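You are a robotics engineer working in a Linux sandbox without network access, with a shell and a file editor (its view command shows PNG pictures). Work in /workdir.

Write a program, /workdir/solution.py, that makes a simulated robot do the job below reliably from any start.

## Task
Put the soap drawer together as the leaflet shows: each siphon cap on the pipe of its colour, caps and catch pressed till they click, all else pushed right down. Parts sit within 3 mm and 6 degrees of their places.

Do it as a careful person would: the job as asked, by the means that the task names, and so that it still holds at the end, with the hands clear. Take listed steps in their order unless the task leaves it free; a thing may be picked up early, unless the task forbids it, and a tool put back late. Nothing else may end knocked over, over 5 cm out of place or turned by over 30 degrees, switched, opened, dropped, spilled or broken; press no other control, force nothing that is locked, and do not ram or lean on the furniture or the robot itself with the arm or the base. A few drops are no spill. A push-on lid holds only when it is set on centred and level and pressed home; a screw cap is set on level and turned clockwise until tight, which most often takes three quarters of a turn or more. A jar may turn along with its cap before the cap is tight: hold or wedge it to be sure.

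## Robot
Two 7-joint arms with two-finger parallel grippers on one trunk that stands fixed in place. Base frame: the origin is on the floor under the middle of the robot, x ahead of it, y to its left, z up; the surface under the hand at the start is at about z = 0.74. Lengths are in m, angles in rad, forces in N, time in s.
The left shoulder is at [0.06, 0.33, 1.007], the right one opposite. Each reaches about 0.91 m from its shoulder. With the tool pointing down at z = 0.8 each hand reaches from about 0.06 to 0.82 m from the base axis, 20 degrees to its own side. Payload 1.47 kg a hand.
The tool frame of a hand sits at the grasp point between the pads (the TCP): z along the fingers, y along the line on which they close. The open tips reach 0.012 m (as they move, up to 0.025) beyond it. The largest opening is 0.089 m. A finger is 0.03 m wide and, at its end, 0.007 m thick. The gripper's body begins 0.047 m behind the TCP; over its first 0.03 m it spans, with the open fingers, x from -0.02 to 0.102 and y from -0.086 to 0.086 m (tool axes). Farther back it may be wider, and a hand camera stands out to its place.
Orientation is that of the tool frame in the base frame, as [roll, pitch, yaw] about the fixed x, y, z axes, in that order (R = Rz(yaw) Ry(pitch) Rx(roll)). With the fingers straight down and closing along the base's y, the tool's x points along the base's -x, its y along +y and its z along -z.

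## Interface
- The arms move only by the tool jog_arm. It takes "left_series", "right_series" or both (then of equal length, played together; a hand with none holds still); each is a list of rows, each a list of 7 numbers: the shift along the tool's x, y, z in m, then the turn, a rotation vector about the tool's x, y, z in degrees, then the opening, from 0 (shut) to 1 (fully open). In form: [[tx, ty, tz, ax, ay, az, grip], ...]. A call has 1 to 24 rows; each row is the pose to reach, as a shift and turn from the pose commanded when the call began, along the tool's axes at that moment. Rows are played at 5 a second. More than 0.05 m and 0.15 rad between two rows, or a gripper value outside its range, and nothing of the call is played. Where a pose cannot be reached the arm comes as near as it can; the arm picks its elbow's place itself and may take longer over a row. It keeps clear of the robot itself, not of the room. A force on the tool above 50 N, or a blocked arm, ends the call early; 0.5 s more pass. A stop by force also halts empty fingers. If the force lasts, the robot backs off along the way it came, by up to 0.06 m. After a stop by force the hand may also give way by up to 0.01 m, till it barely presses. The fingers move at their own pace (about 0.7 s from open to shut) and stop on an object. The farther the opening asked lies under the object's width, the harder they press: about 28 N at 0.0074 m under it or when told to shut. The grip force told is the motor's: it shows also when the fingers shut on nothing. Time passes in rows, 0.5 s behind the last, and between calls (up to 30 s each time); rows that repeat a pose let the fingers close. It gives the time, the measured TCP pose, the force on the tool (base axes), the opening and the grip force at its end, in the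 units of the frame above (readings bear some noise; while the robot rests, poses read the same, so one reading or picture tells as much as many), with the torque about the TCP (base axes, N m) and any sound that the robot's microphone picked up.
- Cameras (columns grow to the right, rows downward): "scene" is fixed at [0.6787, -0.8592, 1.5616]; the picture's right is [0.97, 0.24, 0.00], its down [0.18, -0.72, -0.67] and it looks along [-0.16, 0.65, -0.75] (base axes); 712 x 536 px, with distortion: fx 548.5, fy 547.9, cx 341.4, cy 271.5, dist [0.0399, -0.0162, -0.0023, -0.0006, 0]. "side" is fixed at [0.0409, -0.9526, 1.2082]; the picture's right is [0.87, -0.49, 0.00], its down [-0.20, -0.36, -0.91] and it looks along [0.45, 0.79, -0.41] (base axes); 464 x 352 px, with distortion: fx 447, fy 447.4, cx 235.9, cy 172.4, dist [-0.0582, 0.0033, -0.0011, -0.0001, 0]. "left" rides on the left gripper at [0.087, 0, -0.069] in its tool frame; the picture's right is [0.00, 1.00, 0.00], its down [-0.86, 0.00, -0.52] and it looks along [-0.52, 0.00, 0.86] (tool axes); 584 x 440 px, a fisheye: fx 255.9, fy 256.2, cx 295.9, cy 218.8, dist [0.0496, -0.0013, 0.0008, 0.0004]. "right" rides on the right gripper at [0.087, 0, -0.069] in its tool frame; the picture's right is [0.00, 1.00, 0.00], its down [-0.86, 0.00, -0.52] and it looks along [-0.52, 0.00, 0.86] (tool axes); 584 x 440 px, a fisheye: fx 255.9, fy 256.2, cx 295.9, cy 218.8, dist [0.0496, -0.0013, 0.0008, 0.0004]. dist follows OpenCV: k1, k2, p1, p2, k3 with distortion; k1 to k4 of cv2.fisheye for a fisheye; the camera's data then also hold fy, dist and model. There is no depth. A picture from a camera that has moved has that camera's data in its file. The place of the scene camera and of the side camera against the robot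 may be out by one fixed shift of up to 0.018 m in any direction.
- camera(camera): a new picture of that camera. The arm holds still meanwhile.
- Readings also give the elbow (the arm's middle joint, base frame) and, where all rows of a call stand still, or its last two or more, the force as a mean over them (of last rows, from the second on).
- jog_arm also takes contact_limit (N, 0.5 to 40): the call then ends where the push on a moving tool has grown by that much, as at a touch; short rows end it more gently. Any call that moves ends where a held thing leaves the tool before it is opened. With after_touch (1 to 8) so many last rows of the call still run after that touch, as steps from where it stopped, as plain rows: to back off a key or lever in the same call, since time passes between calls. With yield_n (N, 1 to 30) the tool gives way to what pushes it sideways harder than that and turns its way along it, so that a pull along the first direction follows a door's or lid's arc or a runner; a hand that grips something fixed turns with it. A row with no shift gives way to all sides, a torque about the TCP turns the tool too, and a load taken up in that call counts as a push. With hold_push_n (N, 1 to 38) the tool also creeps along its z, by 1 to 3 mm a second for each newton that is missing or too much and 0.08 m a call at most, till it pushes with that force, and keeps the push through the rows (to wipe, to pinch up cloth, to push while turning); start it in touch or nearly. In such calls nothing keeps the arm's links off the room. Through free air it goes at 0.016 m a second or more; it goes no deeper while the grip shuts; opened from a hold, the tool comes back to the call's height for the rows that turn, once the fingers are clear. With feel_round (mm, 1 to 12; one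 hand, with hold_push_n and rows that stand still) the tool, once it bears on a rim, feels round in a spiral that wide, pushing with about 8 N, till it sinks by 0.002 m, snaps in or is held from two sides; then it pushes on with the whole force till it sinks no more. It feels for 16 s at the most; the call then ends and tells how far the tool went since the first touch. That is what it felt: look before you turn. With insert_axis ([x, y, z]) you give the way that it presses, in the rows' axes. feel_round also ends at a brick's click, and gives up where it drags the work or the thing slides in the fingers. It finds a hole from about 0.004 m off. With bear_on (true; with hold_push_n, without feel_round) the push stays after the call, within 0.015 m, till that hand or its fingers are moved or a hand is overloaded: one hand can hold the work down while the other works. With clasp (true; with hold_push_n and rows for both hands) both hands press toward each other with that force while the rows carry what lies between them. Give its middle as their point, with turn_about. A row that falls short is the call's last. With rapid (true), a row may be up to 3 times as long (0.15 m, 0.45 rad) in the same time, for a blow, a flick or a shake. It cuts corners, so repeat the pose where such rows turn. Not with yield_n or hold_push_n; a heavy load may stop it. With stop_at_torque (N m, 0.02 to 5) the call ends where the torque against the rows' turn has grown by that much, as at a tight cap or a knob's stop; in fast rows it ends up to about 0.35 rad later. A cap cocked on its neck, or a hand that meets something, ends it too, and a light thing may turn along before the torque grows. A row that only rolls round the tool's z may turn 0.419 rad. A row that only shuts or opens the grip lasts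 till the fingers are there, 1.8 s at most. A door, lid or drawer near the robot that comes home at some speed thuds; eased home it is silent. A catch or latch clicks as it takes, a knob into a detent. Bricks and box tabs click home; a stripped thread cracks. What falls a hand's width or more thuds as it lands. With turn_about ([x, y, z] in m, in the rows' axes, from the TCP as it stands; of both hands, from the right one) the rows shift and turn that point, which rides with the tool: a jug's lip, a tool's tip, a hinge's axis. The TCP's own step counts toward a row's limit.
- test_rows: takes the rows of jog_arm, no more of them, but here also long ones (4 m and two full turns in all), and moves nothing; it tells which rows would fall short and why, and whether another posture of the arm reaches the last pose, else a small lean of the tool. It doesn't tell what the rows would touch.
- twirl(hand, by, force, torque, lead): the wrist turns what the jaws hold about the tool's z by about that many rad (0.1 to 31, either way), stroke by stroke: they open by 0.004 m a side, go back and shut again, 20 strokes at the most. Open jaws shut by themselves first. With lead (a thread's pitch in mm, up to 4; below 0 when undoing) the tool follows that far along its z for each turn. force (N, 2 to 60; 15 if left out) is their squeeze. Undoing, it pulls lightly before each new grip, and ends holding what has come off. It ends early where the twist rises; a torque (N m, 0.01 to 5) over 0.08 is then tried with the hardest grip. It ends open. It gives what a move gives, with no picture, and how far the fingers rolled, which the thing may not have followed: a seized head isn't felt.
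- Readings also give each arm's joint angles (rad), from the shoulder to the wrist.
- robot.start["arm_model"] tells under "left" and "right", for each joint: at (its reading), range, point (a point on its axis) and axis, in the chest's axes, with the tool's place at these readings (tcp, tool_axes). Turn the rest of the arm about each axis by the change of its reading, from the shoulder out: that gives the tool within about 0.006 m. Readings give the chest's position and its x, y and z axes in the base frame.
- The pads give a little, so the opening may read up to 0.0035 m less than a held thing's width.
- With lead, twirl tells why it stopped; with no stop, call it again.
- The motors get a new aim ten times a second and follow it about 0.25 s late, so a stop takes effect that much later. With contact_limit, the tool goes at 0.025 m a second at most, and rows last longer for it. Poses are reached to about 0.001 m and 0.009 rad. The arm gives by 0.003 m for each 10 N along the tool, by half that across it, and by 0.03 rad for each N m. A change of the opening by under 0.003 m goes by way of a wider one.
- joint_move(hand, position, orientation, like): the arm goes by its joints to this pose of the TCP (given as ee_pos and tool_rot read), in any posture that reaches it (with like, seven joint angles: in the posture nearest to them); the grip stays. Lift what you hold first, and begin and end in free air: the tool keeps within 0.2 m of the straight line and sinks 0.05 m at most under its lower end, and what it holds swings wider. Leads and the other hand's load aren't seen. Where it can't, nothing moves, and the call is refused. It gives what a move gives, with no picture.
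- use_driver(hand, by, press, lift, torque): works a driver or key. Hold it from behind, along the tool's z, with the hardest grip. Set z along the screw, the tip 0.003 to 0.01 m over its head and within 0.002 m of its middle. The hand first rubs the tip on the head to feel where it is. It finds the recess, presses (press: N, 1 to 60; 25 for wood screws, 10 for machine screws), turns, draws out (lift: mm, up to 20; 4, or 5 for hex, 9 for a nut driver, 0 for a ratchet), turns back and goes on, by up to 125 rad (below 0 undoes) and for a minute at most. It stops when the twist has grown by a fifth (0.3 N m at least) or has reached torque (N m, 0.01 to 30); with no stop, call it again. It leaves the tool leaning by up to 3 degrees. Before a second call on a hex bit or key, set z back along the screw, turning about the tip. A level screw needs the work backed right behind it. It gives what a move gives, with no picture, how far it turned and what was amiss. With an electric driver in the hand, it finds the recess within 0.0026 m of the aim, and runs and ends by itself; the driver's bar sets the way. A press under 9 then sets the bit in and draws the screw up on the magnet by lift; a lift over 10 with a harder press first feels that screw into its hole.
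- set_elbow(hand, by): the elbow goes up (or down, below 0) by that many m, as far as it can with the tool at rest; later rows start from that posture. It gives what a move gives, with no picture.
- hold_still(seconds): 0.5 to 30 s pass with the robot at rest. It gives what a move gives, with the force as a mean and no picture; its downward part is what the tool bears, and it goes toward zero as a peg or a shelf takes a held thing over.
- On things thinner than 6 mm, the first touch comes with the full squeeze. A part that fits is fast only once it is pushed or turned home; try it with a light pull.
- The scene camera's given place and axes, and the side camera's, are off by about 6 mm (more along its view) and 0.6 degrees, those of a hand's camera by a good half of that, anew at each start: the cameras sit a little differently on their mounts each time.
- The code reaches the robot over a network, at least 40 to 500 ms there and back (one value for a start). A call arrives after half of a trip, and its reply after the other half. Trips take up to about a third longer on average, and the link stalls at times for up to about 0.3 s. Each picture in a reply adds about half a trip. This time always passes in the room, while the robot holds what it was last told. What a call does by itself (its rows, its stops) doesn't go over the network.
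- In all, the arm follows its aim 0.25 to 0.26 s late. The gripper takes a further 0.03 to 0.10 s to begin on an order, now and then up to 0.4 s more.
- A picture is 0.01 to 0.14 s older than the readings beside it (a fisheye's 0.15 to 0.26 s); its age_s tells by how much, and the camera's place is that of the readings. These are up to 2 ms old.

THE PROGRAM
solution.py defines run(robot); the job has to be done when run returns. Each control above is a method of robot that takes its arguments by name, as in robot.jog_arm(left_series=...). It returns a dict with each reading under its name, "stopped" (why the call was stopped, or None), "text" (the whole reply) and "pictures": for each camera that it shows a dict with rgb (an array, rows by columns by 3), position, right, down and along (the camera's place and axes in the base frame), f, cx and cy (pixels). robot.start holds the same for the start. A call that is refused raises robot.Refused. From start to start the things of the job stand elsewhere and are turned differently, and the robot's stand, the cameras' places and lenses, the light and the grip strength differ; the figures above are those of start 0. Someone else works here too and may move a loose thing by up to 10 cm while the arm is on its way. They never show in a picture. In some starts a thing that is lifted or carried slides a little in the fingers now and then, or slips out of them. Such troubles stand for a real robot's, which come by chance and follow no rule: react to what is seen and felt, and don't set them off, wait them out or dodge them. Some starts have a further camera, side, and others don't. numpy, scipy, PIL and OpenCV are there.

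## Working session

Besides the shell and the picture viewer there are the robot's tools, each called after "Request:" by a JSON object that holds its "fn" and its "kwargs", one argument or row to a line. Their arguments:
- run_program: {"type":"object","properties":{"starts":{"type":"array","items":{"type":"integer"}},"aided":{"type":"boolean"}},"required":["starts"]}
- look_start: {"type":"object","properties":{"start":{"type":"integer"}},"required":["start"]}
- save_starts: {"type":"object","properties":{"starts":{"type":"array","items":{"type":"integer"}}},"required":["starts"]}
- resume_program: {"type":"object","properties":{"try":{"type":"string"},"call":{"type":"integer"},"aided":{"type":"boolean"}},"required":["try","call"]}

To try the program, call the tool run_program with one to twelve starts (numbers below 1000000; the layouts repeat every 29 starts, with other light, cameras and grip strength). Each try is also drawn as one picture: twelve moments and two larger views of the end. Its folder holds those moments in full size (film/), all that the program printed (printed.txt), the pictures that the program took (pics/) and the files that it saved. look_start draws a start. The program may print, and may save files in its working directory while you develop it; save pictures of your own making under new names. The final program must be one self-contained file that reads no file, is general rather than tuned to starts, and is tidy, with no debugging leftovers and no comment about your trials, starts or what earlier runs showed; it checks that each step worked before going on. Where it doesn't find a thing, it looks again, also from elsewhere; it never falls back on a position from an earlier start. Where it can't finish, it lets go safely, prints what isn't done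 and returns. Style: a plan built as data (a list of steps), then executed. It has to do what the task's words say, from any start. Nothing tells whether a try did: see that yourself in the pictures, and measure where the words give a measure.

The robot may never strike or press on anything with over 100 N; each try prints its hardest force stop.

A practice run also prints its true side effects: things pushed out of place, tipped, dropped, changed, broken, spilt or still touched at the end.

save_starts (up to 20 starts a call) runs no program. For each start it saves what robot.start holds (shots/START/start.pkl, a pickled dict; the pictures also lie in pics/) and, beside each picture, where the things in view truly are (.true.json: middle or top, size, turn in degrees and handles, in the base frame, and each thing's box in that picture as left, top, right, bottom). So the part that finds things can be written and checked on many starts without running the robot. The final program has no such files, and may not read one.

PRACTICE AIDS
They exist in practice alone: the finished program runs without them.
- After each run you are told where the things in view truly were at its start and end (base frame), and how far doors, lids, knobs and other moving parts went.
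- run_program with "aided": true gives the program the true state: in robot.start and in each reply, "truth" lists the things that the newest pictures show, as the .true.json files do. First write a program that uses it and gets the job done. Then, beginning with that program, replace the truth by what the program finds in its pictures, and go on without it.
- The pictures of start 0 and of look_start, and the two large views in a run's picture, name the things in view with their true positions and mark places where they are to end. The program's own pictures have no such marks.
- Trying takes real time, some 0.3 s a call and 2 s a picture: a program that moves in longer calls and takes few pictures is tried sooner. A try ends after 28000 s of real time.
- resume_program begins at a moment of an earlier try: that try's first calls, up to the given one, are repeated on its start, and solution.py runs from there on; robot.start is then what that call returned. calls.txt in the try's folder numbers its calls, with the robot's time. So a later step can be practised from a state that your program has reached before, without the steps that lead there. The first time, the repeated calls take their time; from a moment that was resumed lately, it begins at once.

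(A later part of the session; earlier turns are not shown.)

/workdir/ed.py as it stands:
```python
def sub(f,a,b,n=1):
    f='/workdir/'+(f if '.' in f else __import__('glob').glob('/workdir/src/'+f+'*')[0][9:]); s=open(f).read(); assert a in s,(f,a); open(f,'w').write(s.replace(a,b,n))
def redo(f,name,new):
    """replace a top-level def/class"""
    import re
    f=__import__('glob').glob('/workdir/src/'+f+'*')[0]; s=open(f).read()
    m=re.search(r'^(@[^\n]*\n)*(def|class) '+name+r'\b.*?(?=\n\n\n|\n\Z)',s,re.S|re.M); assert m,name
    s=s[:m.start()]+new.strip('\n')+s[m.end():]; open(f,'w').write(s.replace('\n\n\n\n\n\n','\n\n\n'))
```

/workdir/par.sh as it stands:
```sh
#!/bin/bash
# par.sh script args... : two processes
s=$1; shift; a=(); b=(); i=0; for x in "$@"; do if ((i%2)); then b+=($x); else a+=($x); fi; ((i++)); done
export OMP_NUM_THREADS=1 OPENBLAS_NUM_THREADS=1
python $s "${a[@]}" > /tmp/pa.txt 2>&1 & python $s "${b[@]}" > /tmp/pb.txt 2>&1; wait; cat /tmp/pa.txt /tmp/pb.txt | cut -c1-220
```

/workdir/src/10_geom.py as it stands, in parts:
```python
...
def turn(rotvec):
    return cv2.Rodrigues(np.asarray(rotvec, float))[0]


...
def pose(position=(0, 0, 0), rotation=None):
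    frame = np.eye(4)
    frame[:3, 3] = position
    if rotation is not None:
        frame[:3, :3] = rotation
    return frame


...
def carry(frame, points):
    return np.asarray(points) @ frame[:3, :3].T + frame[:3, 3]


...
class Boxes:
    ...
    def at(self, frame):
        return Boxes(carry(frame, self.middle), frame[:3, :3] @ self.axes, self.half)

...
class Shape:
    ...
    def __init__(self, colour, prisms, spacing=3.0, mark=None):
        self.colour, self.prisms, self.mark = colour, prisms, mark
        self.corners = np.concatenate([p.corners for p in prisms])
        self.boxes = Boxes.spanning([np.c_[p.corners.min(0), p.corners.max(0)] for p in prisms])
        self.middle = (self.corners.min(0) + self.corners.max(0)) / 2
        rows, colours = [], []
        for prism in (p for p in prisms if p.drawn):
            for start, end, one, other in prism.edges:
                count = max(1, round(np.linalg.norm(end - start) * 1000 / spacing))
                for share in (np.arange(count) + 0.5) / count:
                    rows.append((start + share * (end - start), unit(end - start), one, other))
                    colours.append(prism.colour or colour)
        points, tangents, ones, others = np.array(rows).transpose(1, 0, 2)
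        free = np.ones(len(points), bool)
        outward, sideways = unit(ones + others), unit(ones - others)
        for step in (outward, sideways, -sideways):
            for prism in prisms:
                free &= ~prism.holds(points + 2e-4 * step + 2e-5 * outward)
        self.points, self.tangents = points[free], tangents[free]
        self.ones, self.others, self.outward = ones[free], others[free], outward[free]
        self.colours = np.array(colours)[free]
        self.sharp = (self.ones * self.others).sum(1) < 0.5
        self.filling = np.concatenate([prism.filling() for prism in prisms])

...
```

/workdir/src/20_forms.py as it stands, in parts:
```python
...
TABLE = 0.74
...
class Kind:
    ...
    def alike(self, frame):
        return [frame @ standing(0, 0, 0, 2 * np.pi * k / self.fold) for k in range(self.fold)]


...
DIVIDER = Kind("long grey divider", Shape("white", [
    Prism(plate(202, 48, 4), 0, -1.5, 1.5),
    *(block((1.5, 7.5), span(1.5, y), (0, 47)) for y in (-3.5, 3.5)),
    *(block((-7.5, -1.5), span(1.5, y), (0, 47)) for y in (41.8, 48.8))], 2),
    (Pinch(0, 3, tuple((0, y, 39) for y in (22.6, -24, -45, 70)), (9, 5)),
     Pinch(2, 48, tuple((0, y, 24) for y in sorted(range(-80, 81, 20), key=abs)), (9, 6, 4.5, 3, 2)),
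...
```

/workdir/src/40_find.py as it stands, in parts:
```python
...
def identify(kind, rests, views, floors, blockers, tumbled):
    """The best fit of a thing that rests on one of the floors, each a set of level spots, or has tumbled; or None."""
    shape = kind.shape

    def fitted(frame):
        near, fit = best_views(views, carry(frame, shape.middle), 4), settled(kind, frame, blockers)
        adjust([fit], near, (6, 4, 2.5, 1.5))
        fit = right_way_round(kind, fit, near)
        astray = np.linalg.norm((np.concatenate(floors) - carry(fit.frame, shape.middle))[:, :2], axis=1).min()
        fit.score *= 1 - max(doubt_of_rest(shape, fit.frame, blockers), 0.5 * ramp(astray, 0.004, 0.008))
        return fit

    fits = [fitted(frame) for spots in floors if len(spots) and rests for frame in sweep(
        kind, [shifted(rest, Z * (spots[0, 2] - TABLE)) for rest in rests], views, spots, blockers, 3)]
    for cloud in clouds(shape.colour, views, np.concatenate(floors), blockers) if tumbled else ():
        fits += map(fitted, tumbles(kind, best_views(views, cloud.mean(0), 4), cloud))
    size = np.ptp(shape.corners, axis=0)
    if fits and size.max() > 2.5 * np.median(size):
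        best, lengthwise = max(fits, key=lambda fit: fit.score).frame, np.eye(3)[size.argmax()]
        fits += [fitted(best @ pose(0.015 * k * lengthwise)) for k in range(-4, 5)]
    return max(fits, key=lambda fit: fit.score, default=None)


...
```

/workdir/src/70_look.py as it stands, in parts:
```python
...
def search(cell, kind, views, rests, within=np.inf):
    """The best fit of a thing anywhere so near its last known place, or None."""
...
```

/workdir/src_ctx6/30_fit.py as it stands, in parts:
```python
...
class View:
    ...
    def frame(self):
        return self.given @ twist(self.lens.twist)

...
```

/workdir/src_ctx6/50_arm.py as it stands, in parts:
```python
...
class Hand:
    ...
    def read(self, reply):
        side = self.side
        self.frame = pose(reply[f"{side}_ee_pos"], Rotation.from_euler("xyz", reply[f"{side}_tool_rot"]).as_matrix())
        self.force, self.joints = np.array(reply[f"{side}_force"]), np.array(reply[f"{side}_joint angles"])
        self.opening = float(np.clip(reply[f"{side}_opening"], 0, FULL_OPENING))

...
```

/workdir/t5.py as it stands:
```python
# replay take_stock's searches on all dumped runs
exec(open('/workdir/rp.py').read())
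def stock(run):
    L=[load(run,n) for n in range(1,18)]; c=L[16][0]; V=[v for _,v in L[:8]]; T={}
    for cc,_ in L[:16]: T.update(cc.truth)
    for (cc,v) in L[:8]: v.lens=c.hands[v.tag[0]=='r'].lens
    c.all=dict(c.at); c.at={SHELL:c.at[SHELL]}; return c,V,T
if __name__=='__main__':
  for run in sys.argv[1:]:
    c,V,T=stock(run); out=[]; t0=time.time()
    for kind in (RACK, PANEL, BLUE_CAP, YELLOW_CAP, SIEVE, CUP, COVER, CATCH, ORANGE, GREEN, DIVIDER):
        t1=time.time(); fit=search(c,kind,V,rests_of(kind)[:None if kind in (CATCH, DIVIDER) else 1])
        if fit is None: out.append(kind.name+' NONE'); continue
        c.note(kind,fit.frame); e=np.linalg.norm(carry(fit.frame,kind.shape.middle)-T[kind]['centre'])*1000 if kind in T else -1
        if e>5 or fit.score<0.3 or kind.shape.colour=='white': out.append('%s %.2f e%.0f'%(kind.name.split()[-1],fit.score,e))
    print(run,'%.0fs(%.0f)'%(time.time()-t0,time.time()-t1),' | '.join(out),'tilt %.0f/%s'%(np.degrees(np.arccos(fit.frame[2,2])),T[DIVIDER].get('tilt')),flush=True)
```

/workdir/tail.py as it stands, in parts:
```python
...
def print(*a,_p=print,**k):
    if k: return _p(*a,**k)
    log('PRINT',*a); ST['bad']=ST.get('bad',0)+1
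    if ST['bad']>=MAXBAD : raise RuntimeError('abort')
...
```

```bash
cd /workdir && python - <<'E'
exec(open('ed.py').read())
redo('40','rests_of','''
def resting(shape, rotation):
    """The frame, so turned, in which a form just touches the table, with its middle over the origin."""
    return pose(np.r_[-(rotation @ shape.middle)[:2], TABLE - (shape.corners @ rotation[2]).min()], rotation)


def rests_of(kind, slender=2.2):
    """A thing upright, and the other ways in which it may rest: no higher than `slender` times its least width."""
    frames, ups = [], []
    for rotation in (turn(np.pi / 2 * axis) for axis in (0 * Y, Y, -Y, X, -X, 2 * Y)):
        size = np.ptp(kind.shape.corners @ rotation.T, axis=0)
        if not frames or size[2] < slender * size[:2].min() and all(rotation[2] @ up < 0.9 for up in ups):
            ups += [same[2, :3] for same in kind.alike(pose(rotation=rotation))]
            frames.append(resting(kind.shape, rotation))
    return frames


def leanings_of(kind):
    """The ways in which a long, flat thing may lie propped on others."""
    along = kind.shape.lengthwise
    return [resting(kind.shape, turn(pitch * np.cross(along, Z)) @ turn(roll * along))
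            for pitch in (0, 0.08, 0.16, 0.25) for roll in np.arange(8) * np.pi / 8]
''')
sub('10','''        rows, colours = [], []
''','''        size = np.ptp(self.corners, axis=0)
        self.lengthwise = np.eye(3)[size.argmax()] * (size.max() > 2.5 * np.median(size))
        rows, colours = [], []
''')
sub('40','''    size = np.ptp(shape.corners, axis=0)
    if fits and size.max() > 2.5 * np.median(size):
        best, lengthwise = max(fits, key=lambda fit: fit.score).frame, np.eye(3)[size.argmax()]
        fits += [fitted(best @ pose(0.015 * k * lengthwise)) for k in range(-4, 5)]
''','''    if fits and shape.lengthwise.any():
        best = max(fits, key=lambda fit: fit.score).frame
        fits += [fitted(best @ pose(0.015 * k * shape.lengthwise)) for k in range(-4, 5)]
''')
E
cat > q3.py <<'E'
exec(open('t5.py').read().split("if __name__")[0])
for run in sys.argv[1:]:
  c,V,T=stock(run); c.at=c.all; c.at.pop(DIVIDER,None); print(run,T[DIVIDER])
  R=[]
  _rw=right_way_round
  def right_way_round(k,f,v):
    r=_rw(k,f,v); R.append(r); return r
  t=time.time(); f=search(c,DIVIDER,V,leanings_of(DIVIDER)); print(len(R),time.time()-t); right_way_round=_rw
  last=None
  for r in sorted(R,key=lambda r:-r.score)[:30]:
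    m=carry(r.frame,DIVIDER.shape.middle); e=np.linalg.norm(m-T[DIVIDER]['centre'])
    if last is None or np.linalg.norm(m-last)>0.004: print('  %.2f'%r.score,np.round(m,3),np.round(r.frame[2,:3],2),'e%.0f'%(e*1000))
    last=m
E
./par.sh q3.py 014_start163 014_start148 012_start119 014_start156
```

```text
014_start163 {'name': 'long grey divider', 'centre': [0.547, 0.157, 0.771], 'size': [0.015, 0.202, 0.048], 'yaw': -110.0, 'tilt': 17, 'foot_top_z': [0.746, 0.796]}
199 70.27382278442383
  0.41 [0.547 0.157 0.775] [ 0.3  -0.01 -0.95] e4
  0.35 [ 0.871 -0.001  0.77 ] [-0.32  0.01  0.95] e361
  0.35 [0.876 0.043 0.769] [-0.33  0.01  0.94] e348
  0.35 [0.88  0.089 0.77 ] [-0.32 -0.    0.95] e340
  0.35 [0.877 0.055 0.77 ] [-0.32  0.    0.95] e345
  0.34 [0.884 0.129 0.769] [-0.33  0.    0.94] e338
  0.33 [ 0.872 -0.002  0.769] [-0.33 -0.01 -0.94] e362
  0.32 [0.538 0.16  0.775] [ 0.31 -0.01 -0.95] e10
  0.30 [0.566 0.149 0.775] [ 0.32 -0.    0.95] e21
  0.29 [0.503 0.172 0.775] [-0.31 -0.   -0.95] e46
  0.29 [0.897 0.157 0.764] [0. 0. 1.] e350
  0.28 [0.546 0.153 0.771] [0.61 0.02 0.79] e4
  0.28 [0.512 0.169 0.775] [-0.3  -0.   -0.95] e37
  0.28 [0.561 0.152 0.776] [ 0.31 -0.01 -0.95] e15
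  0.28 [0.511 0.169 0.775] [-0.31 -0.   -0.95] e39
  0.28 [0.564 0.15  0.776] [-0.31 -0.01  0.95] e19
  0.27 [0.512 0.169 0.775] [-0.29  0.01 -0.96] e37
  0.27 [0.49  0.177 0.775] [ 0.31 -0.    0.95] e61
  0.27 [0.548 0.162 0.773] [ 0.05 -0.    1.  ] e6
  0.26 [0.57  0.148 0.776] [0.31 0.01 0.95] e25
  0.26 [0.513 0.168 0.775] [-0.31  0.   -0.95] e36
  0.25 [0.876 0.043 0.77 ] [-0.32  0.01 -0.95] e348
  0.25 [ 0.878 -0.046  0.764] [ 0. -0.  1.] e388
  0.25 [0.877 0.059 0.77 ] [-0.32 -0.   -0.95] e345
012_start119 {'name': 'long grey divider', 'centre': [0.6, 0.131, 0.758], 'size': [0.015, 0.202, 0.048], 'yaw': 12.0, 'tilt': 90, 'foot_top_z': [0.734, 0.782]}
157 67.39151453971863
  0.44 [0.601 0.132 0.758] [-0.98 -0.17 -0.06] e1
  0.42 [0.601 0.132 0.758] [-0.98 -0.16 -0.12] e2
  0.32 [0.594 0.131 0.757] [-0.98 -0.17 -0.06] e6
  0.32 [0.612 0.134 0.761] [-0.98 -0.17 -0.03] e13
  0.28 [0.602 0.13  0.771] [-0.87 -0.17  0.47] e13
  0.27 [0.624 0.137 0.765] [-0.98 -0.17  0.09] e25
  0.27 [0.629 0.138 0.767] [-0.98  0.17 -0.1 ] e31
  0.26 [0.698 0.124 0.775] [0.   0.04 1.  ] e99
  0.26 [0.58  0.128 0.758] [-0.98 -0.17  0.1 ] e20
  0.25 [0.681 0.119 0.79 ] [0.02 0.25 0.97] e88
  0.25 [0.657 0.144 0.769] [-0.98  0.18  0.  ] e59
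  0.25 [0.618 0.133 0.773] [-0.87  0.17 -0.46] e23
  0.25 [0.657 0.142 0.771] [-0.98  0.21  0.05] e60
  0.24 [0.639 0.14  0.769] [-0.98  0.17 -0.11] e41
  0.24 [0.703 0.124 0.781] [0.03 0.18 0.98] e106
  0.24 [0.649 0.142 0.767] [-0.99 -0.17  0.01] e51
  0.24 [0.58  0.128 0.758] [ 0.98 -0.17 -0.09] e20
  0.24 [0.653 0.141 0.765] [-0.99  0.14 -0.02] e54
  0.23 [0.629 0.138 0.764] [-0.99 -0.17 -0.01] e30
  0.23 [0.587 0.129 0.756] [-0.98  0.16  0.12] e13
014_start148 {'name': 'long grey divider', 'centre': [0.6, 0.131, 0.758], 'size': [0.015, 0.202, 0.048], 'yaw': 12.0, 'tilt': 90, 'foot_top_z': [0.734, 0.782]}
149 65.01201915740967
  0.40 [0.601 0.13  0.762] [-0.98 -0.18  0.09] e5
  0.40 [0.6   0.131 0.759] [-0.98 -0.15 -0.13] e1
  0.33 [0.593 0.129 0.76 ] [-0.98 -0.17  0.04] e8
  0.33 [0.589 0.128 0.76 ] [-0.98 -0.18  0.07] e12
  0.31 [0.938 0.086 0.762] [ 0.6  -0.01  0.8 ] e341
  0.31 [0.689 0.121 0.774] [0.   0.01 1.  ] e91
  0.31 [0.609 0.132 0.763] [-0.98 -0.17  0.04] e11
  0.30 [0.59  0.128 0.76 ] [-0.98 -0.18  0.09] e11
  0.29 [0.582 0.126 0.758] [-0.98 -0.17  0.06] e19
  0.29 [0.604 0.131 0.762] [-0.98 -0.12 -0.16] e6
  0.28 [0.582 0.126 0.759] [-0.98 -0.18  0.09] e18
  0.28 [0.71  0.126 0.775] [0.   0.01 1.  ] e111
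  0.28 [0.688 0.121 0.773] [-0.01  0.02  1.  ] e90
  0.27 [0.934 0.1   0.769] [ 0.51 -0.    0.86] e336
  0.27 [0.931 0.086 0.77 ] [ 0.51 -0.01  0.86] e335
  0.27 [0.937 0.12  0.77 ] [ 0.51 -0.    0.86] e337
  0.27 [0.582 0.126 0.759] [-0.98 -0.17  0.05] e19
  0.27 [0.678 0.117 0.791] [0.02 0.21 0.98] e86
  0.26 [0.603 0.129 0.761] [-1.   -0.02  0.07] e4
014_start156 {'name': 'long grey divider', 'centre': [0.528, 0.098, 0.753], 'size': [0.015, 0.202, 0.048], 'yaw': 76.0, 'tilt': 104, 'foot_top_z': [0.74, 0.766]}
199 70.8932466506958
  0.50 [0.529 0.099 0.749] [-1.    0.   -0.07] e4
  0.50 [0.529 0.098 0.754] [-0.95 -0.   -0.31] e1
  0.50 [0.53  0.099 0.75 ] [-1.   -0.   -0.08] e4
  0.50 [0.528 0.098 0.754] [-0.95 -0.   -0.3 ] e1
  0.49 [0.53  0.099 0.75 ] [-1.   -0.   -0.08] e4
  0.49 [0.528 0.098 0.754] [-0.96  0.   -0.28] e1
  0.45 [0.535 0.096 0.755] [-0.95  0.01 -0.31] e7
  0.43 [0.523 0.1   0.754] [-0.95  0.   -0.31] e5
  0.41 [0.523 0.101 0.75 ] [-1.   -0.   -0.09] e7
  0.41 [0.537 0.097 0.75 ] [-1.    0.   -0.09] e9
  0.37 [0.507 0.104 0.754] [-0.95 -0.    0.3 ] e22
  0.37 [0.516 0.101 0.754] [-0.95  0.   -0.31] e12
  0.35 [ 0.867 -0.064  0.766] [-0.31  0.    0.95] e375
  0.33 [ 0.867 -0.071  0.766] [-0.31  0.    0.95] e379
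  0.33 [0.476 0.113 0.75 ] [-1.    0.    0.09] e54
  0.33 [0.55  0.093 0.755] [-0.95 -0.01  0.31] e22
  0.33 [0.481 0.111 0.75 ] [-0.99  0.    0.11] e49
  0.32 [0.504 0.105 0.75 ] [-1.    0.    0.09] e25
  0.32 [ 0.87  -0.119  0.765] [-0.31  0.    0.95] e406
  0.32 [ 0.872 -0.142  0.765] [-0.31 -0.   -0.95] e420
```

```bash
cd /workdir && ls && wc -l src/* && cat src/00_head* src/10_geom* src/20_forms*
```

```text
L
a.py
base.py
build.sh
cal004L.pkl
cal004R.pkl
collect.py
dev.py
e1.py
e2.py
e3.py
e4.py
e5.py
e6.py
e7.py
ed.py
exp.py
fd.py
fitheld.py
found58.pkl
found60.pkl
found61.pkl
found63.pkl
found65.pkl
found69.pkl
found70.pkl
found71.pkl
found76.pkl
found79.pkl
found80.pkl
found83.pkl
grid.py
held.py
kin.py
m1.py
m2.py
m3.py
mock.py
o1.txt
o2.txt
par.sh
pics
q1.py
q2.py
q3.py
q4.py
q5.py
q6.py
q7.py
q8.py
q9.py
r0.pkl
r1.pkl
rp.py
runs
shots
solution.py
src
src_ctx5
src_ctx6
start0
t.py
t1.py
t2.py
t3.py
t4.py
t5.py
t6.py
t7.py
t8.py
t9.py
tail.py
v
viz.py
    16 src/00_head.py
   251 src/10_geom.py
   120 src/20_forms.py
   287 src/30_fit.py
   278 src/40_find.py
   195 src/50_arm.py
   196 src/60_cell.py
   180 src/70_look.py
   220 src/80_grasp.py
   176 src/90_act.py
   161 src/95_plan.py
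  2080 total
"""Puts the soap drawer together as its leaflet shows, with two arms and their hand cameras.

Every thing on the table is known by its form. Its place is found by fitting that form to the
hand cameras' pictures; grasps, viewpoints and paths are then chosen by reach and clearance.
"""

import contextlib
import functools
import itertools
from dataclasses import dataclass

import cv2
import numpy as np
from scipy.ndimage import label, map_coordinates, maximum_filter1d, minimum_filter1d
from scipy.spatial import ConvexHull
from scipy.spatial.transform import Rotation

# ---------------------------------------------------------------- geometry

X, Y, Z = np.eye(3)


def unit(v):
    v = np.asarray(v, float)
    return v / (np.linalg.norm(v, axis=-1, keepdims=True) + 1e-12)


def turn(rotvec):
    return cv2.Rodrigues(np.asarray(rotvec, float))[0]


def turn_of(matrix):
    return Rotation.from_matrix(matrix).as_rotvec()


def pose(position=(0, 0, 0), rotation=None):
    frame = np.eye(4)
    frame[:3, 3] = position
    if rotation is not None:
        frame[:3, :3] = rotation
    return frame


def inverse(frame):
    back = frame[:3, :3].T
    return pose(-back @ frame[:3, 3], back)


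def carry(frame, points):
    return np.asarray(points) @ frame[:3, :3].T + frame[:3, 3]


def shifted(frame, shift):
    return pose(frame[:3, 3] + shift, frame[:3, :3])


def twist(six):
    return pose(six[:3], turn(six[3:]))


def twist_of(frame):
    return np.r_[frame[:3, 3], turn_of(frame[:3, :3])]


def gap(a, b):
    """Distance and angle between two frames."""
    cosine = (np.trace(a[:3, :3].T @ b[:3, :3]) - 1) / 2
    return np.linalg.norm(a[:3, 3] - b[:3, 3]), np.arccos(np.clip(cosine, -1, 1))


def between(a, b, share):
    swing = turn_of(a[:3, :3].T @ b[:3, :3])
    return pose(a[:3, 3] + share * (b[:3, 3] - a[:3, 3]), a[:3, :3] @ turn(share * swing))


def wrapped(angle):
    return (angle + np.pi) % (2 * np.pi) - np.pi


def swing_between(one, other):
    """The shortest turn that takes one direction to another."""
    axis = np.cross(one, other)
    return unit(axis + 1e-9 * np.cross(one, X + 0.1 * Y)) * np.arctan2(np.linalg.norm(axis), one @ other)


def roll_between(a, b):
    """The turn about z that is left once a's z has swung onto b's."""
    left = (turn(swing_between(a[:3, 2], b[:3, 2])) @ a[:3, :3]).T @ b[:3, :3]
    return np.arctan2(left[1, 0], left[0, 0])


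def standing(x, y, z, heading):
    return pose((x, y, z), turn(heading * Z))


class Boxes:
    """A set of oriented boxes, for clearance and lines of sight."""

    def __init__(self, middle, axes, half):
        self.middle, self.axes, self.half = middle, axes, half

    @staticmethod
    def spanning(spans):
        spans = np.asarray(spans, float).reshape(-1, 3, 2)
        return Boxes(spans.mean(2), np.tile(np.eye(3), (len(spans), 1, 1)),
                     np.abs(spans[:, :, 1] - spans[:, :, 0]) / 2)

    @staticmethod
    def joined(sets):
        sets = list(sets) or [Boxes.spanning([])]
        return Boxes(*(np.concatenate([getattr(s, key) for s in sets])
                       for key in ("middle", "axes", "half")))

    def at(self, frame):
        return Boxes(carry(frame, self.middle), frame[:3, :3] @ self.axes, self.half)

    def grown(self, by):
        return Boxes(self.middle, self.axes, self.half + by)

    def lowest(self):
        return (self.middle[:, 2] - (np.abs(self.axes[:, 2]) * self.half).sum(1)).min()

    def clearance(self, other, far=0.03):
        """Least gap to the other set by separating axes, at most `far`; below 0 they overlap."""
        apart = other.middle[None] - self.middle[:, None]
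        mine = np.einsum("aij,aj->ai", np.abs(self.axes), self.half)
        theirs = np.einsum("aij,aj->ai", np.abs(other.axes), other.half)
        a, b = np.nonzero((np.abs(apart) < mine[:, None] + theirs[None] + far).all(2))
        if not len(a):
            return far
        u, v = self.axes[a].transpose(0, 2, 1), other.axes[b].transpose(0, 2, 1)
        crossed = np.cross(u[:, :, None], v[:, None]).reshape(-1, 9, 3)
        lines = unit(np.concatenate([u, v, crossed + 1e-7 * u[:, :1]], 1))
        reach = np.abs(lines @ apart[a, b][:, :, None])
        reach -= np.abs(lines @ self.axes[a]) @ self.half[a][:, :, None]
        reach -= np.abs(lines @ other.axes[b]) @ other.half[b][:, :, None]
        return min(far, reach.max(1).min())

    def hide(self, eye, points):
        """Which points lie behind a box as seen from the eye."""
        start = np.einsum("bi,bij->jb", eye - self.middle, self.axes).astype(np.float32)[..., None]
        way = (self.axes.transpose(2, 0, 1) @ (points - eye).T).astype(np.float32) + np.float32(1e-12)
        middle, spread = -start / way, self.half.T.astype(np.float32)[..., None] / np.abs(way)
        enter, leave = (middle - spread).max(0), (middle + spread).min(0)
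        return ((enter < leave) & (enter > 0) & (enter < 1)).any(0)


class Prism:
    """A convex outline drawn out along one axis (given in mm)."""

    def __init__(self, outline, axis, low, high, colour=None, drawn=True):
        flat = np.asarray(outline, float) / 1000
        if cv2.contourArea((flat * 1000).astype(np.float32), True) < 0:
            flat = flat[::-1]
        along = np.eye(3)[axis]
        ring = flat @ np.roll(np.eye(3), -axis - 1, 0)[:2]
        low, high = sorted((low / 1000, high / 1000))
        sides = unit(np.cross(np.roll(ring, -1, 0) - ring, along))
        self.colour, self.drawn = colour, drawn
        self.corners = np.concatenate([ring + low * along, ring + high * along])
        self.normals = np.concatenate([sides, [-along, along]])
        self.offsets = np.r_[(sides * ring).sum(1), -low, high]
        self.edges = []
        for k, (here, ahead) in enumerate(zip(ring, np.roll(ring, -1, 0))):
            self.edges += [(here + low * along, ahead + low * along, sides[k], -along),
                           (here + high * along, ahead + high * along, sides[k], along),
                           (here + low * along, here + high * along, sides[k], sides[k - 1])]

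    def holds(self, points):
        return (points @ self.normals.T < self.offsets).all(1)

    def filling(self):
        """Points some 3 mm apart all through it."""
        lines = [np.linspace(low, high, 2 * int((high - low) / 0.003) + 3)[1::2]
                 for low, high in zip(self.corners.min(0), self.corners.max(0))]
        points = np.stack(np.meshgrid(*lines), -1).reshape(-1, 3)
        return points[self.holds(points)]

    def hides(self, eye, points):
        room = self.offsets - self.normals @ eye
        closing = (points - eye) @ self.normals.T
        closing[np.abs(closing) < 1e-12] = 1e-12
        crossing = room / closing
        enter = np.where(closing < 0, crossing, 0).max(1)
        return enter < np.where(closing > 0, crossing, 1).min(1).clip(max=1)


def block(x, y, z, **more):
    return Prism([(x[0], y[0]), (x[1], y[0]), (x[1], y[1]), (x[0], y[1])], 2, *z, **more)


def rounded(x, y, radius, steps=3):
    """The outline of a rectangle with round corners."""
    centres = [(x[1] - radius, y[1] - radius), (x[0] + radius, y[1] - radius),
               (x[0] + radius, y[0] + radius), (x[1] - radius, y[0] + radius)]
    return [(cx + radius * np.cos(a), cy + radius * np.sin(a))
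            for k, (cx, cy) in enumerate(centres)
            for a in (k + np.arange(steps + 1) / steps) * np.pi / 2]


def drum(centre, radius, z, **more):
    angles = np.arange(24) * np.pi / 12
    return Prism(np.add(centre, radius * np.c_[np.cos(angles), np.sin(angles)]), 2, *z, **more)


def plate(length, height, chamfer):
    """The outline of an upright plate whose lower corners are cut off."""
    return [(-length / 2, height), (-length / 2, chamfer), (chamfer - length / 2, 0),
            (length / 2 - chamfer, 0), (length / 2, chamfer), (length / 2, height)]


@dataclass
class Mark:
    """Tells the face that looks one way from its opposite: some points of it (mm) are darker than some plain ones."""
    facing: np.ndarray
    dark: list
    plain: list
    weight: float


class Shape:
    """A thing's form: its prisms, points along its outer edges, and boxes round the prisms."""

    def __init__(self, colour, prisms, spacing=3.0, mark=None):
        self.colour, self.prisms, self.mark = colour, prisms, mark
        self.corners = np.concatenate([p.corners for p in prisms])
        self.boxes = Boxes.spanning([np.c_[p.corners.min(0), p.corners.max(0)] for p in prisms])
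        self.middle = (self.corners.min(0) + self.corners.max(0)) / 2
        size = np.ptp(self.corners, axis=0)
        self.lengthwise = np.eye(3)[size.argmax()] * (size.max() > 2.5 * np.median(size))
        rows, colours = [], []
        for prism in (p for p in prisms if p.drawn):
            for start, end, one, other in prism.edges:
                count = max(1, round(np.linalg.norm(end - start) * 1000 / spacing))
                for share in (np.arange(count) + 0.5) / count:
                    rows.append((start + share * (end - start), unit(end - start), one, other))
                    colours.append(prism.colour or colour)
        points, tangents, ones, others = np.array(rows).transpose(1, 0, 2)
        free = np.ones(len(points), bool)
        outward, sideways = unit(ones + others), unit(ones - others)
        for step in (outward, sideways, -sideways):
            for prism in prisms:
                free &= ~prism.holds(points + 2e-4 * step + 2e-5 * outward)
        self.points, self.tangents = points[free], tangents[free]
        self.ones, self.others, self.outward = ones[free], others[free], outward[free]
        self.colours = np.array(colours)[free]
        self.sharp = (self.ones * self.others).sum(1) < 0.5
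        self.filling = np.concatenate([prism.filling() for prism in prisms])

    def footings(self):
        """The planes (outward normal, offset) on which it can rest without help."""
        planes, centre = np.unique(ConvexHull(self.corners).equations.round(6), axis=0), self.filling.mean(0)
        feet = centre - (planes[:, :3] @ centre + planes[:, 3])[:, None] * planes[:, :3]
        return planes[(feet @ planes[:, :3].T + planes[:, 3]).max(1) < 1e-5] * [1, 1, 1, -1]

    def edges_from(self, eye):
        """The edge points in sight from the eye, and which of them lie on an outline."""
        sight = eye - self.points
        one, other = (self.ones * sight).sum(1) > 0, (self.others * sight).sum(1) > 0
        outline = one != other
        seen = np.nonzero(outline | (one & other & self.sharp))[0]
        probes = self.points[seen] + 4e-4 * self.outward[seen]
        hidden = np.zeros(len(seen), bool)
        for prism in self.prisms:
            hidden |= prism.hides(eye, probes)
        return seen[~hidden], outline[seen[~hidden]]

# ---------------------------------------------------------------- the things (sizes in mm)

TABLE = 0.74
TABLE_TINT = np.array([0.86, 1.0, 1.07])
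WORK_AREA = ((0.2, 1.06), (-0.72, 0.66))
HUES = {"red": (359, 10, 0.55), "orange": (21, 11, 0.5), "yellow": (48, 14, 0.5), "green": (112, 30, 0.24),
        "teal": (170, 12, 0.3), "blue": (221, 13, 0.42), "purple": (277, 25, 0.4)}


def span(half, middle=0.0):
    return middle - half, middle + half


def collar(x, y, z, wall):
    """Four walls round the opening x by y."""
    wide, long = (x[0] - wall[0], x[1] + wall[0]), (y[0] - wall[1], y[1] + wall[1])
    return [block((wide[0], x[0]), long, z), block((x[1], wide[1]), long, z),
            block(wide, (long[0], y[0]), z), block(wide, (y[1], long[1]), z)]


@dataclass(frozen=True)
class Pinch:
    """Two faces that the pads can take: their axis and distance, points midway between them, and how far
    past such a point the finger tips may go. With no width it is a spot to press with the shut fingers."""
    axis: int
    width: float
    points: tuple
    depths: tuple = (0,)


@dataclass(eq=False)
class Kind:
    """A thing's form and pinches, how many turns about its upright are alike, the axes about which half a turn
    leaves it looking much the same, and whether it stands."""
    name: str
    shape: Shape
    pinches: tuple = ()
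    fold: int = 1
    half_turns: tuple = ()
    stands: bool = True

    def alike(self, frame):
        return [frame @ standing(0, 0, 0, 2 * np.pi * k / self.fold) for k in range(self.fold)]


def press_spots(*points):
    return Pinch(0, 0, points), Pinch(1, 0, points)


def cap(colour):
    return Kind(f"{colour} cap", Shape(colour, [drum((0, 0), 10, (0, 27.7)), drum((0, 0), 12, (27.7, 31.6))], 2),
                (Pinch(0, 24, ((0, 0, 29.6),), (12, 8)), Pinch(0, 20, ((0, 0, 8),), (6,)),
                 Pinch(0, 0, ((0, 0, 31.6),))), fold=12)


def short_plate(name, colour, length, height):
    top, aside = height - 9, length / 2 - 10
    return Kind(name, Shape(colour, [Prism(plate(length, height, 4), 0, -1.5, 1.5)], 2),
                (Pinch(0, 3, ((0, 0, top), (0, 8, top), (0, aside, top), (0, aside, 9)), (8, 4)),
                 Pinch(2, height, ((0, 0, height / 2), (0, aside - 4, height / 2)), (6, 0.5)),
                 Pinch(1, length, ((0, 0, 12),), (6, 0.5)), *press_spots((0, 0, height))),
                fold=2, half_turns=(X,), stands=False)


SHELL = Kind("shell", Shape("white", [
    *collar(span(75.1), span(102.1), (0, 52), (2.8, 2.8)), block(span(83.8), (-104.9, -102.1), (0, 52)),
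    *collar(span(8.5, 41), (110, 117.3), (14, 40), (6.3, 3.7)), block(span(14.8, 41), (105, 107), (14, 40)),
    *collar(span(23.5, -36), span(30.5, -40), (3, 11), (3, 3)),
    block((78, 82.1), (-85, 105), (27, 31)), block((-82.1, -78), (-85, 105), (27, 31)),
    drum((41, -28), 10.5, (3, 12), colour="blue"), drum((41, -28), 5.7, (3, 31.4)),
    drum((41, 60), 10.5, (3, 12), colour="yellow"), drum((41, 60), 5.7, (3, 31.4)),
    block(span(77.5), span(104.5), (0, 3.5), drawn=False),
    block(span(6, 5), (96, 102), (3, 51), drawn=False), block(span(6, 5), (-102, -96), (3, 51), drawn=False),
    block((69, 75), span(6), (3, 51), drawn=False), block((-75, -69), span(6, 45.3), (3, 51), drawn=False)]),
    (Pinch(0, 3, tuple((x, y, 45) for y in (20, -25, -60, 75) for x in (-76.5, 76.5)), (8,)),
     Pinch(1, 3, tuple((x, y, 45) for x in (-20, -40, 35) for y in (-103.5, 103.5)), (8,))))
RACK = Kind("rack", Shape("white", [
    block(span(85), span(125), (0, 8)), *collar(span(8.6, -34), span(3.6, 80), (8, 24), (5.4, 5.9)),
    *(block(span(2.5, x), span(12, y), (8, 24)) for x in (50.5, 60.5) for y in (-72, 72)),
    *(block(span(20, -34), span(2.5, y), (8, 24)) for y in (-90, -80, -10, 0))]))
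BLUE_CAP, YELLOW_CAP = cap("blue"), cap("yellow")
DIVIDER = Kind("long grey divider", Shape("white", [
    Prism(plate(202, 48, 4), 0, -1.5, 1.5),
    *(block((1.5, 7.5), span(1.5, y), (0, 47)) for y in (-3.5, 3.5)),
    *(block((-7.5, -1.5), span(1.5, y), (0, 47)) for y in (41.8, 48.8))], 2),
    (Pinch(0, 3, tuple((0, y, 39) for y in (22.6, -24, -45, 70)), (9, 5)),
     Pinch(2, 48, tuple((0, y, 24) for y in sorted(range(-80, 81, 20), key=abs)), (9, 6, 4.5, 3, 2)),
     Pinch(1, 10, tuple((x, y, z) for z in (24, 12, 36) for x, y in ((4.5, 0), (-4.5, 45.3))), (2.5,)),
     *press_spots((0, 22, 48), (0, -22, 48))), half_turns=(X, Y, Z), stands=False)
ORANGE = short_plate("orange divider", "orange", 67.7, 47.8)
GREEN = short_plate("green gate", "green", 77.7, 43.8)
SIEVE = Kind("black sieve", Shape("black", [
    block(span(38), span(21.5), (7.8, 11)), block(span(15.2), span(2.3), (11, 40)),
    block((34.5, 38), span(21.5), (0, 8)), block((-38, -34.5), span(21.5), (0, 8))], 2),
    (Pinch(1, 4.6, ((0, 0, 32),), (11, 6)), Pinch(0, 30.4, ((0, 0, 30),), (11,)),
     Pinch(1, 43, ((0, 0, 9.5), (24, 0, 9.5)), (6,)), Pinch(0, 76, ((0, 0, 6),), (4,)), *press_spots((0, 0, 40))), fold=2)
CUP_MOUTH = Mark(Z, [(x, y, 35.7) for x in (-14, 0, 14) for y in (-20, 0, 20)],
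                 [(s * x, s * y, 35.7) for s in (-1, 1) for x, y in ((21.6, -15), (21.6, 15), (-10, 28.5), (10, 28.5))], 0.2)
CUP = Kind("purple cup", Shape("purple", [Prism(rounded(span(22.7), span(29.6), 3.6), 2, 0, 35.7)], 2, CUP_MOUTH),
           (Pinch(1, 60, ((0, 0, 29), (0, 0, 18), (0, 0, 7)), (10,)),
            Pinch(0, 46, ((0, 0, 29), (0, 0, 18), (0, 0, 7)), (10,)),
            *press_spots((20, 0, 35.7), (0, 27, 35.7))), fold=2)
COVER = Kind("teal cover", Shape("teal", [
    Prism(rounded(span(37.1), span(51.1), 3.4), 2, 12, 14.9), drum((0, -18), 18, (14.9, 29)),
    block((30, 32.7), span(45.2), (0, 12)), block((-32.7, -30), span(45.2), (0, 12))], 2),
    (Pinch(0, 36, ((0, -18, 24),), (7, 4)), Pinch(1, 36, ((0, -18, 24),), (7, 4)),
     Pinch(0, 74, ((0, 0, 13.5), (0, 30, 13.5)), (7,)), *press_spots((0, -3, 29))), half_turns=(Z,))
CATCH = Kind("red catch", Shape("red", [
    block(span(14), span(7), (16, 27.6)), block(span(8.1), span(2.7), (0, 16))], 1.5),
    (Pinch(0, 28, ((0, 0, 22), (0, 9.5, 22), (0, -9.5, 22), (0, 13, 22), (0, -13, 22)), (4, 1)),
     Pinch(1, 14.5, ((0, 0, 22), (8, 0, 22)), (5, 2)), Pinch(1, 5.5, ((0, 0, 5), (0, 0, -5)), (5,)),
     *press_spots((0, 3, 27.6), (0, 11, 27.6))), fold=2)
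PANEL = Kind("white front panel", Shape("white", [
    Prism(rounded(span(6), (0, 68), 2.5), 0, -90.6, 90.6), block(span(47), (-10.5, -6), (30, 34), drawn=False),
    block((79.3, 90.5), (6, 13.5), (0, 56.5)), block((-90.5, -79.3), (6, 13.5), (0, 56.5))],
    mark=Mark(-Y, [(x, -6, 18) for x in (-30, 0, 30)], [(-60, -6, 18), (60, -6, 18)], 0.4)),
    (Pinch(1, 12, tuple((x, 0, 61) for x in (0, -25, 25)), (7, 5)),
     Pinch(2, 68, tuple((x, 0, 34) for x in (0, -30, 30, -60, 60)), (6, 3)), *press_spots((0, 0, 68))),
    half_turns=(Z,))
```

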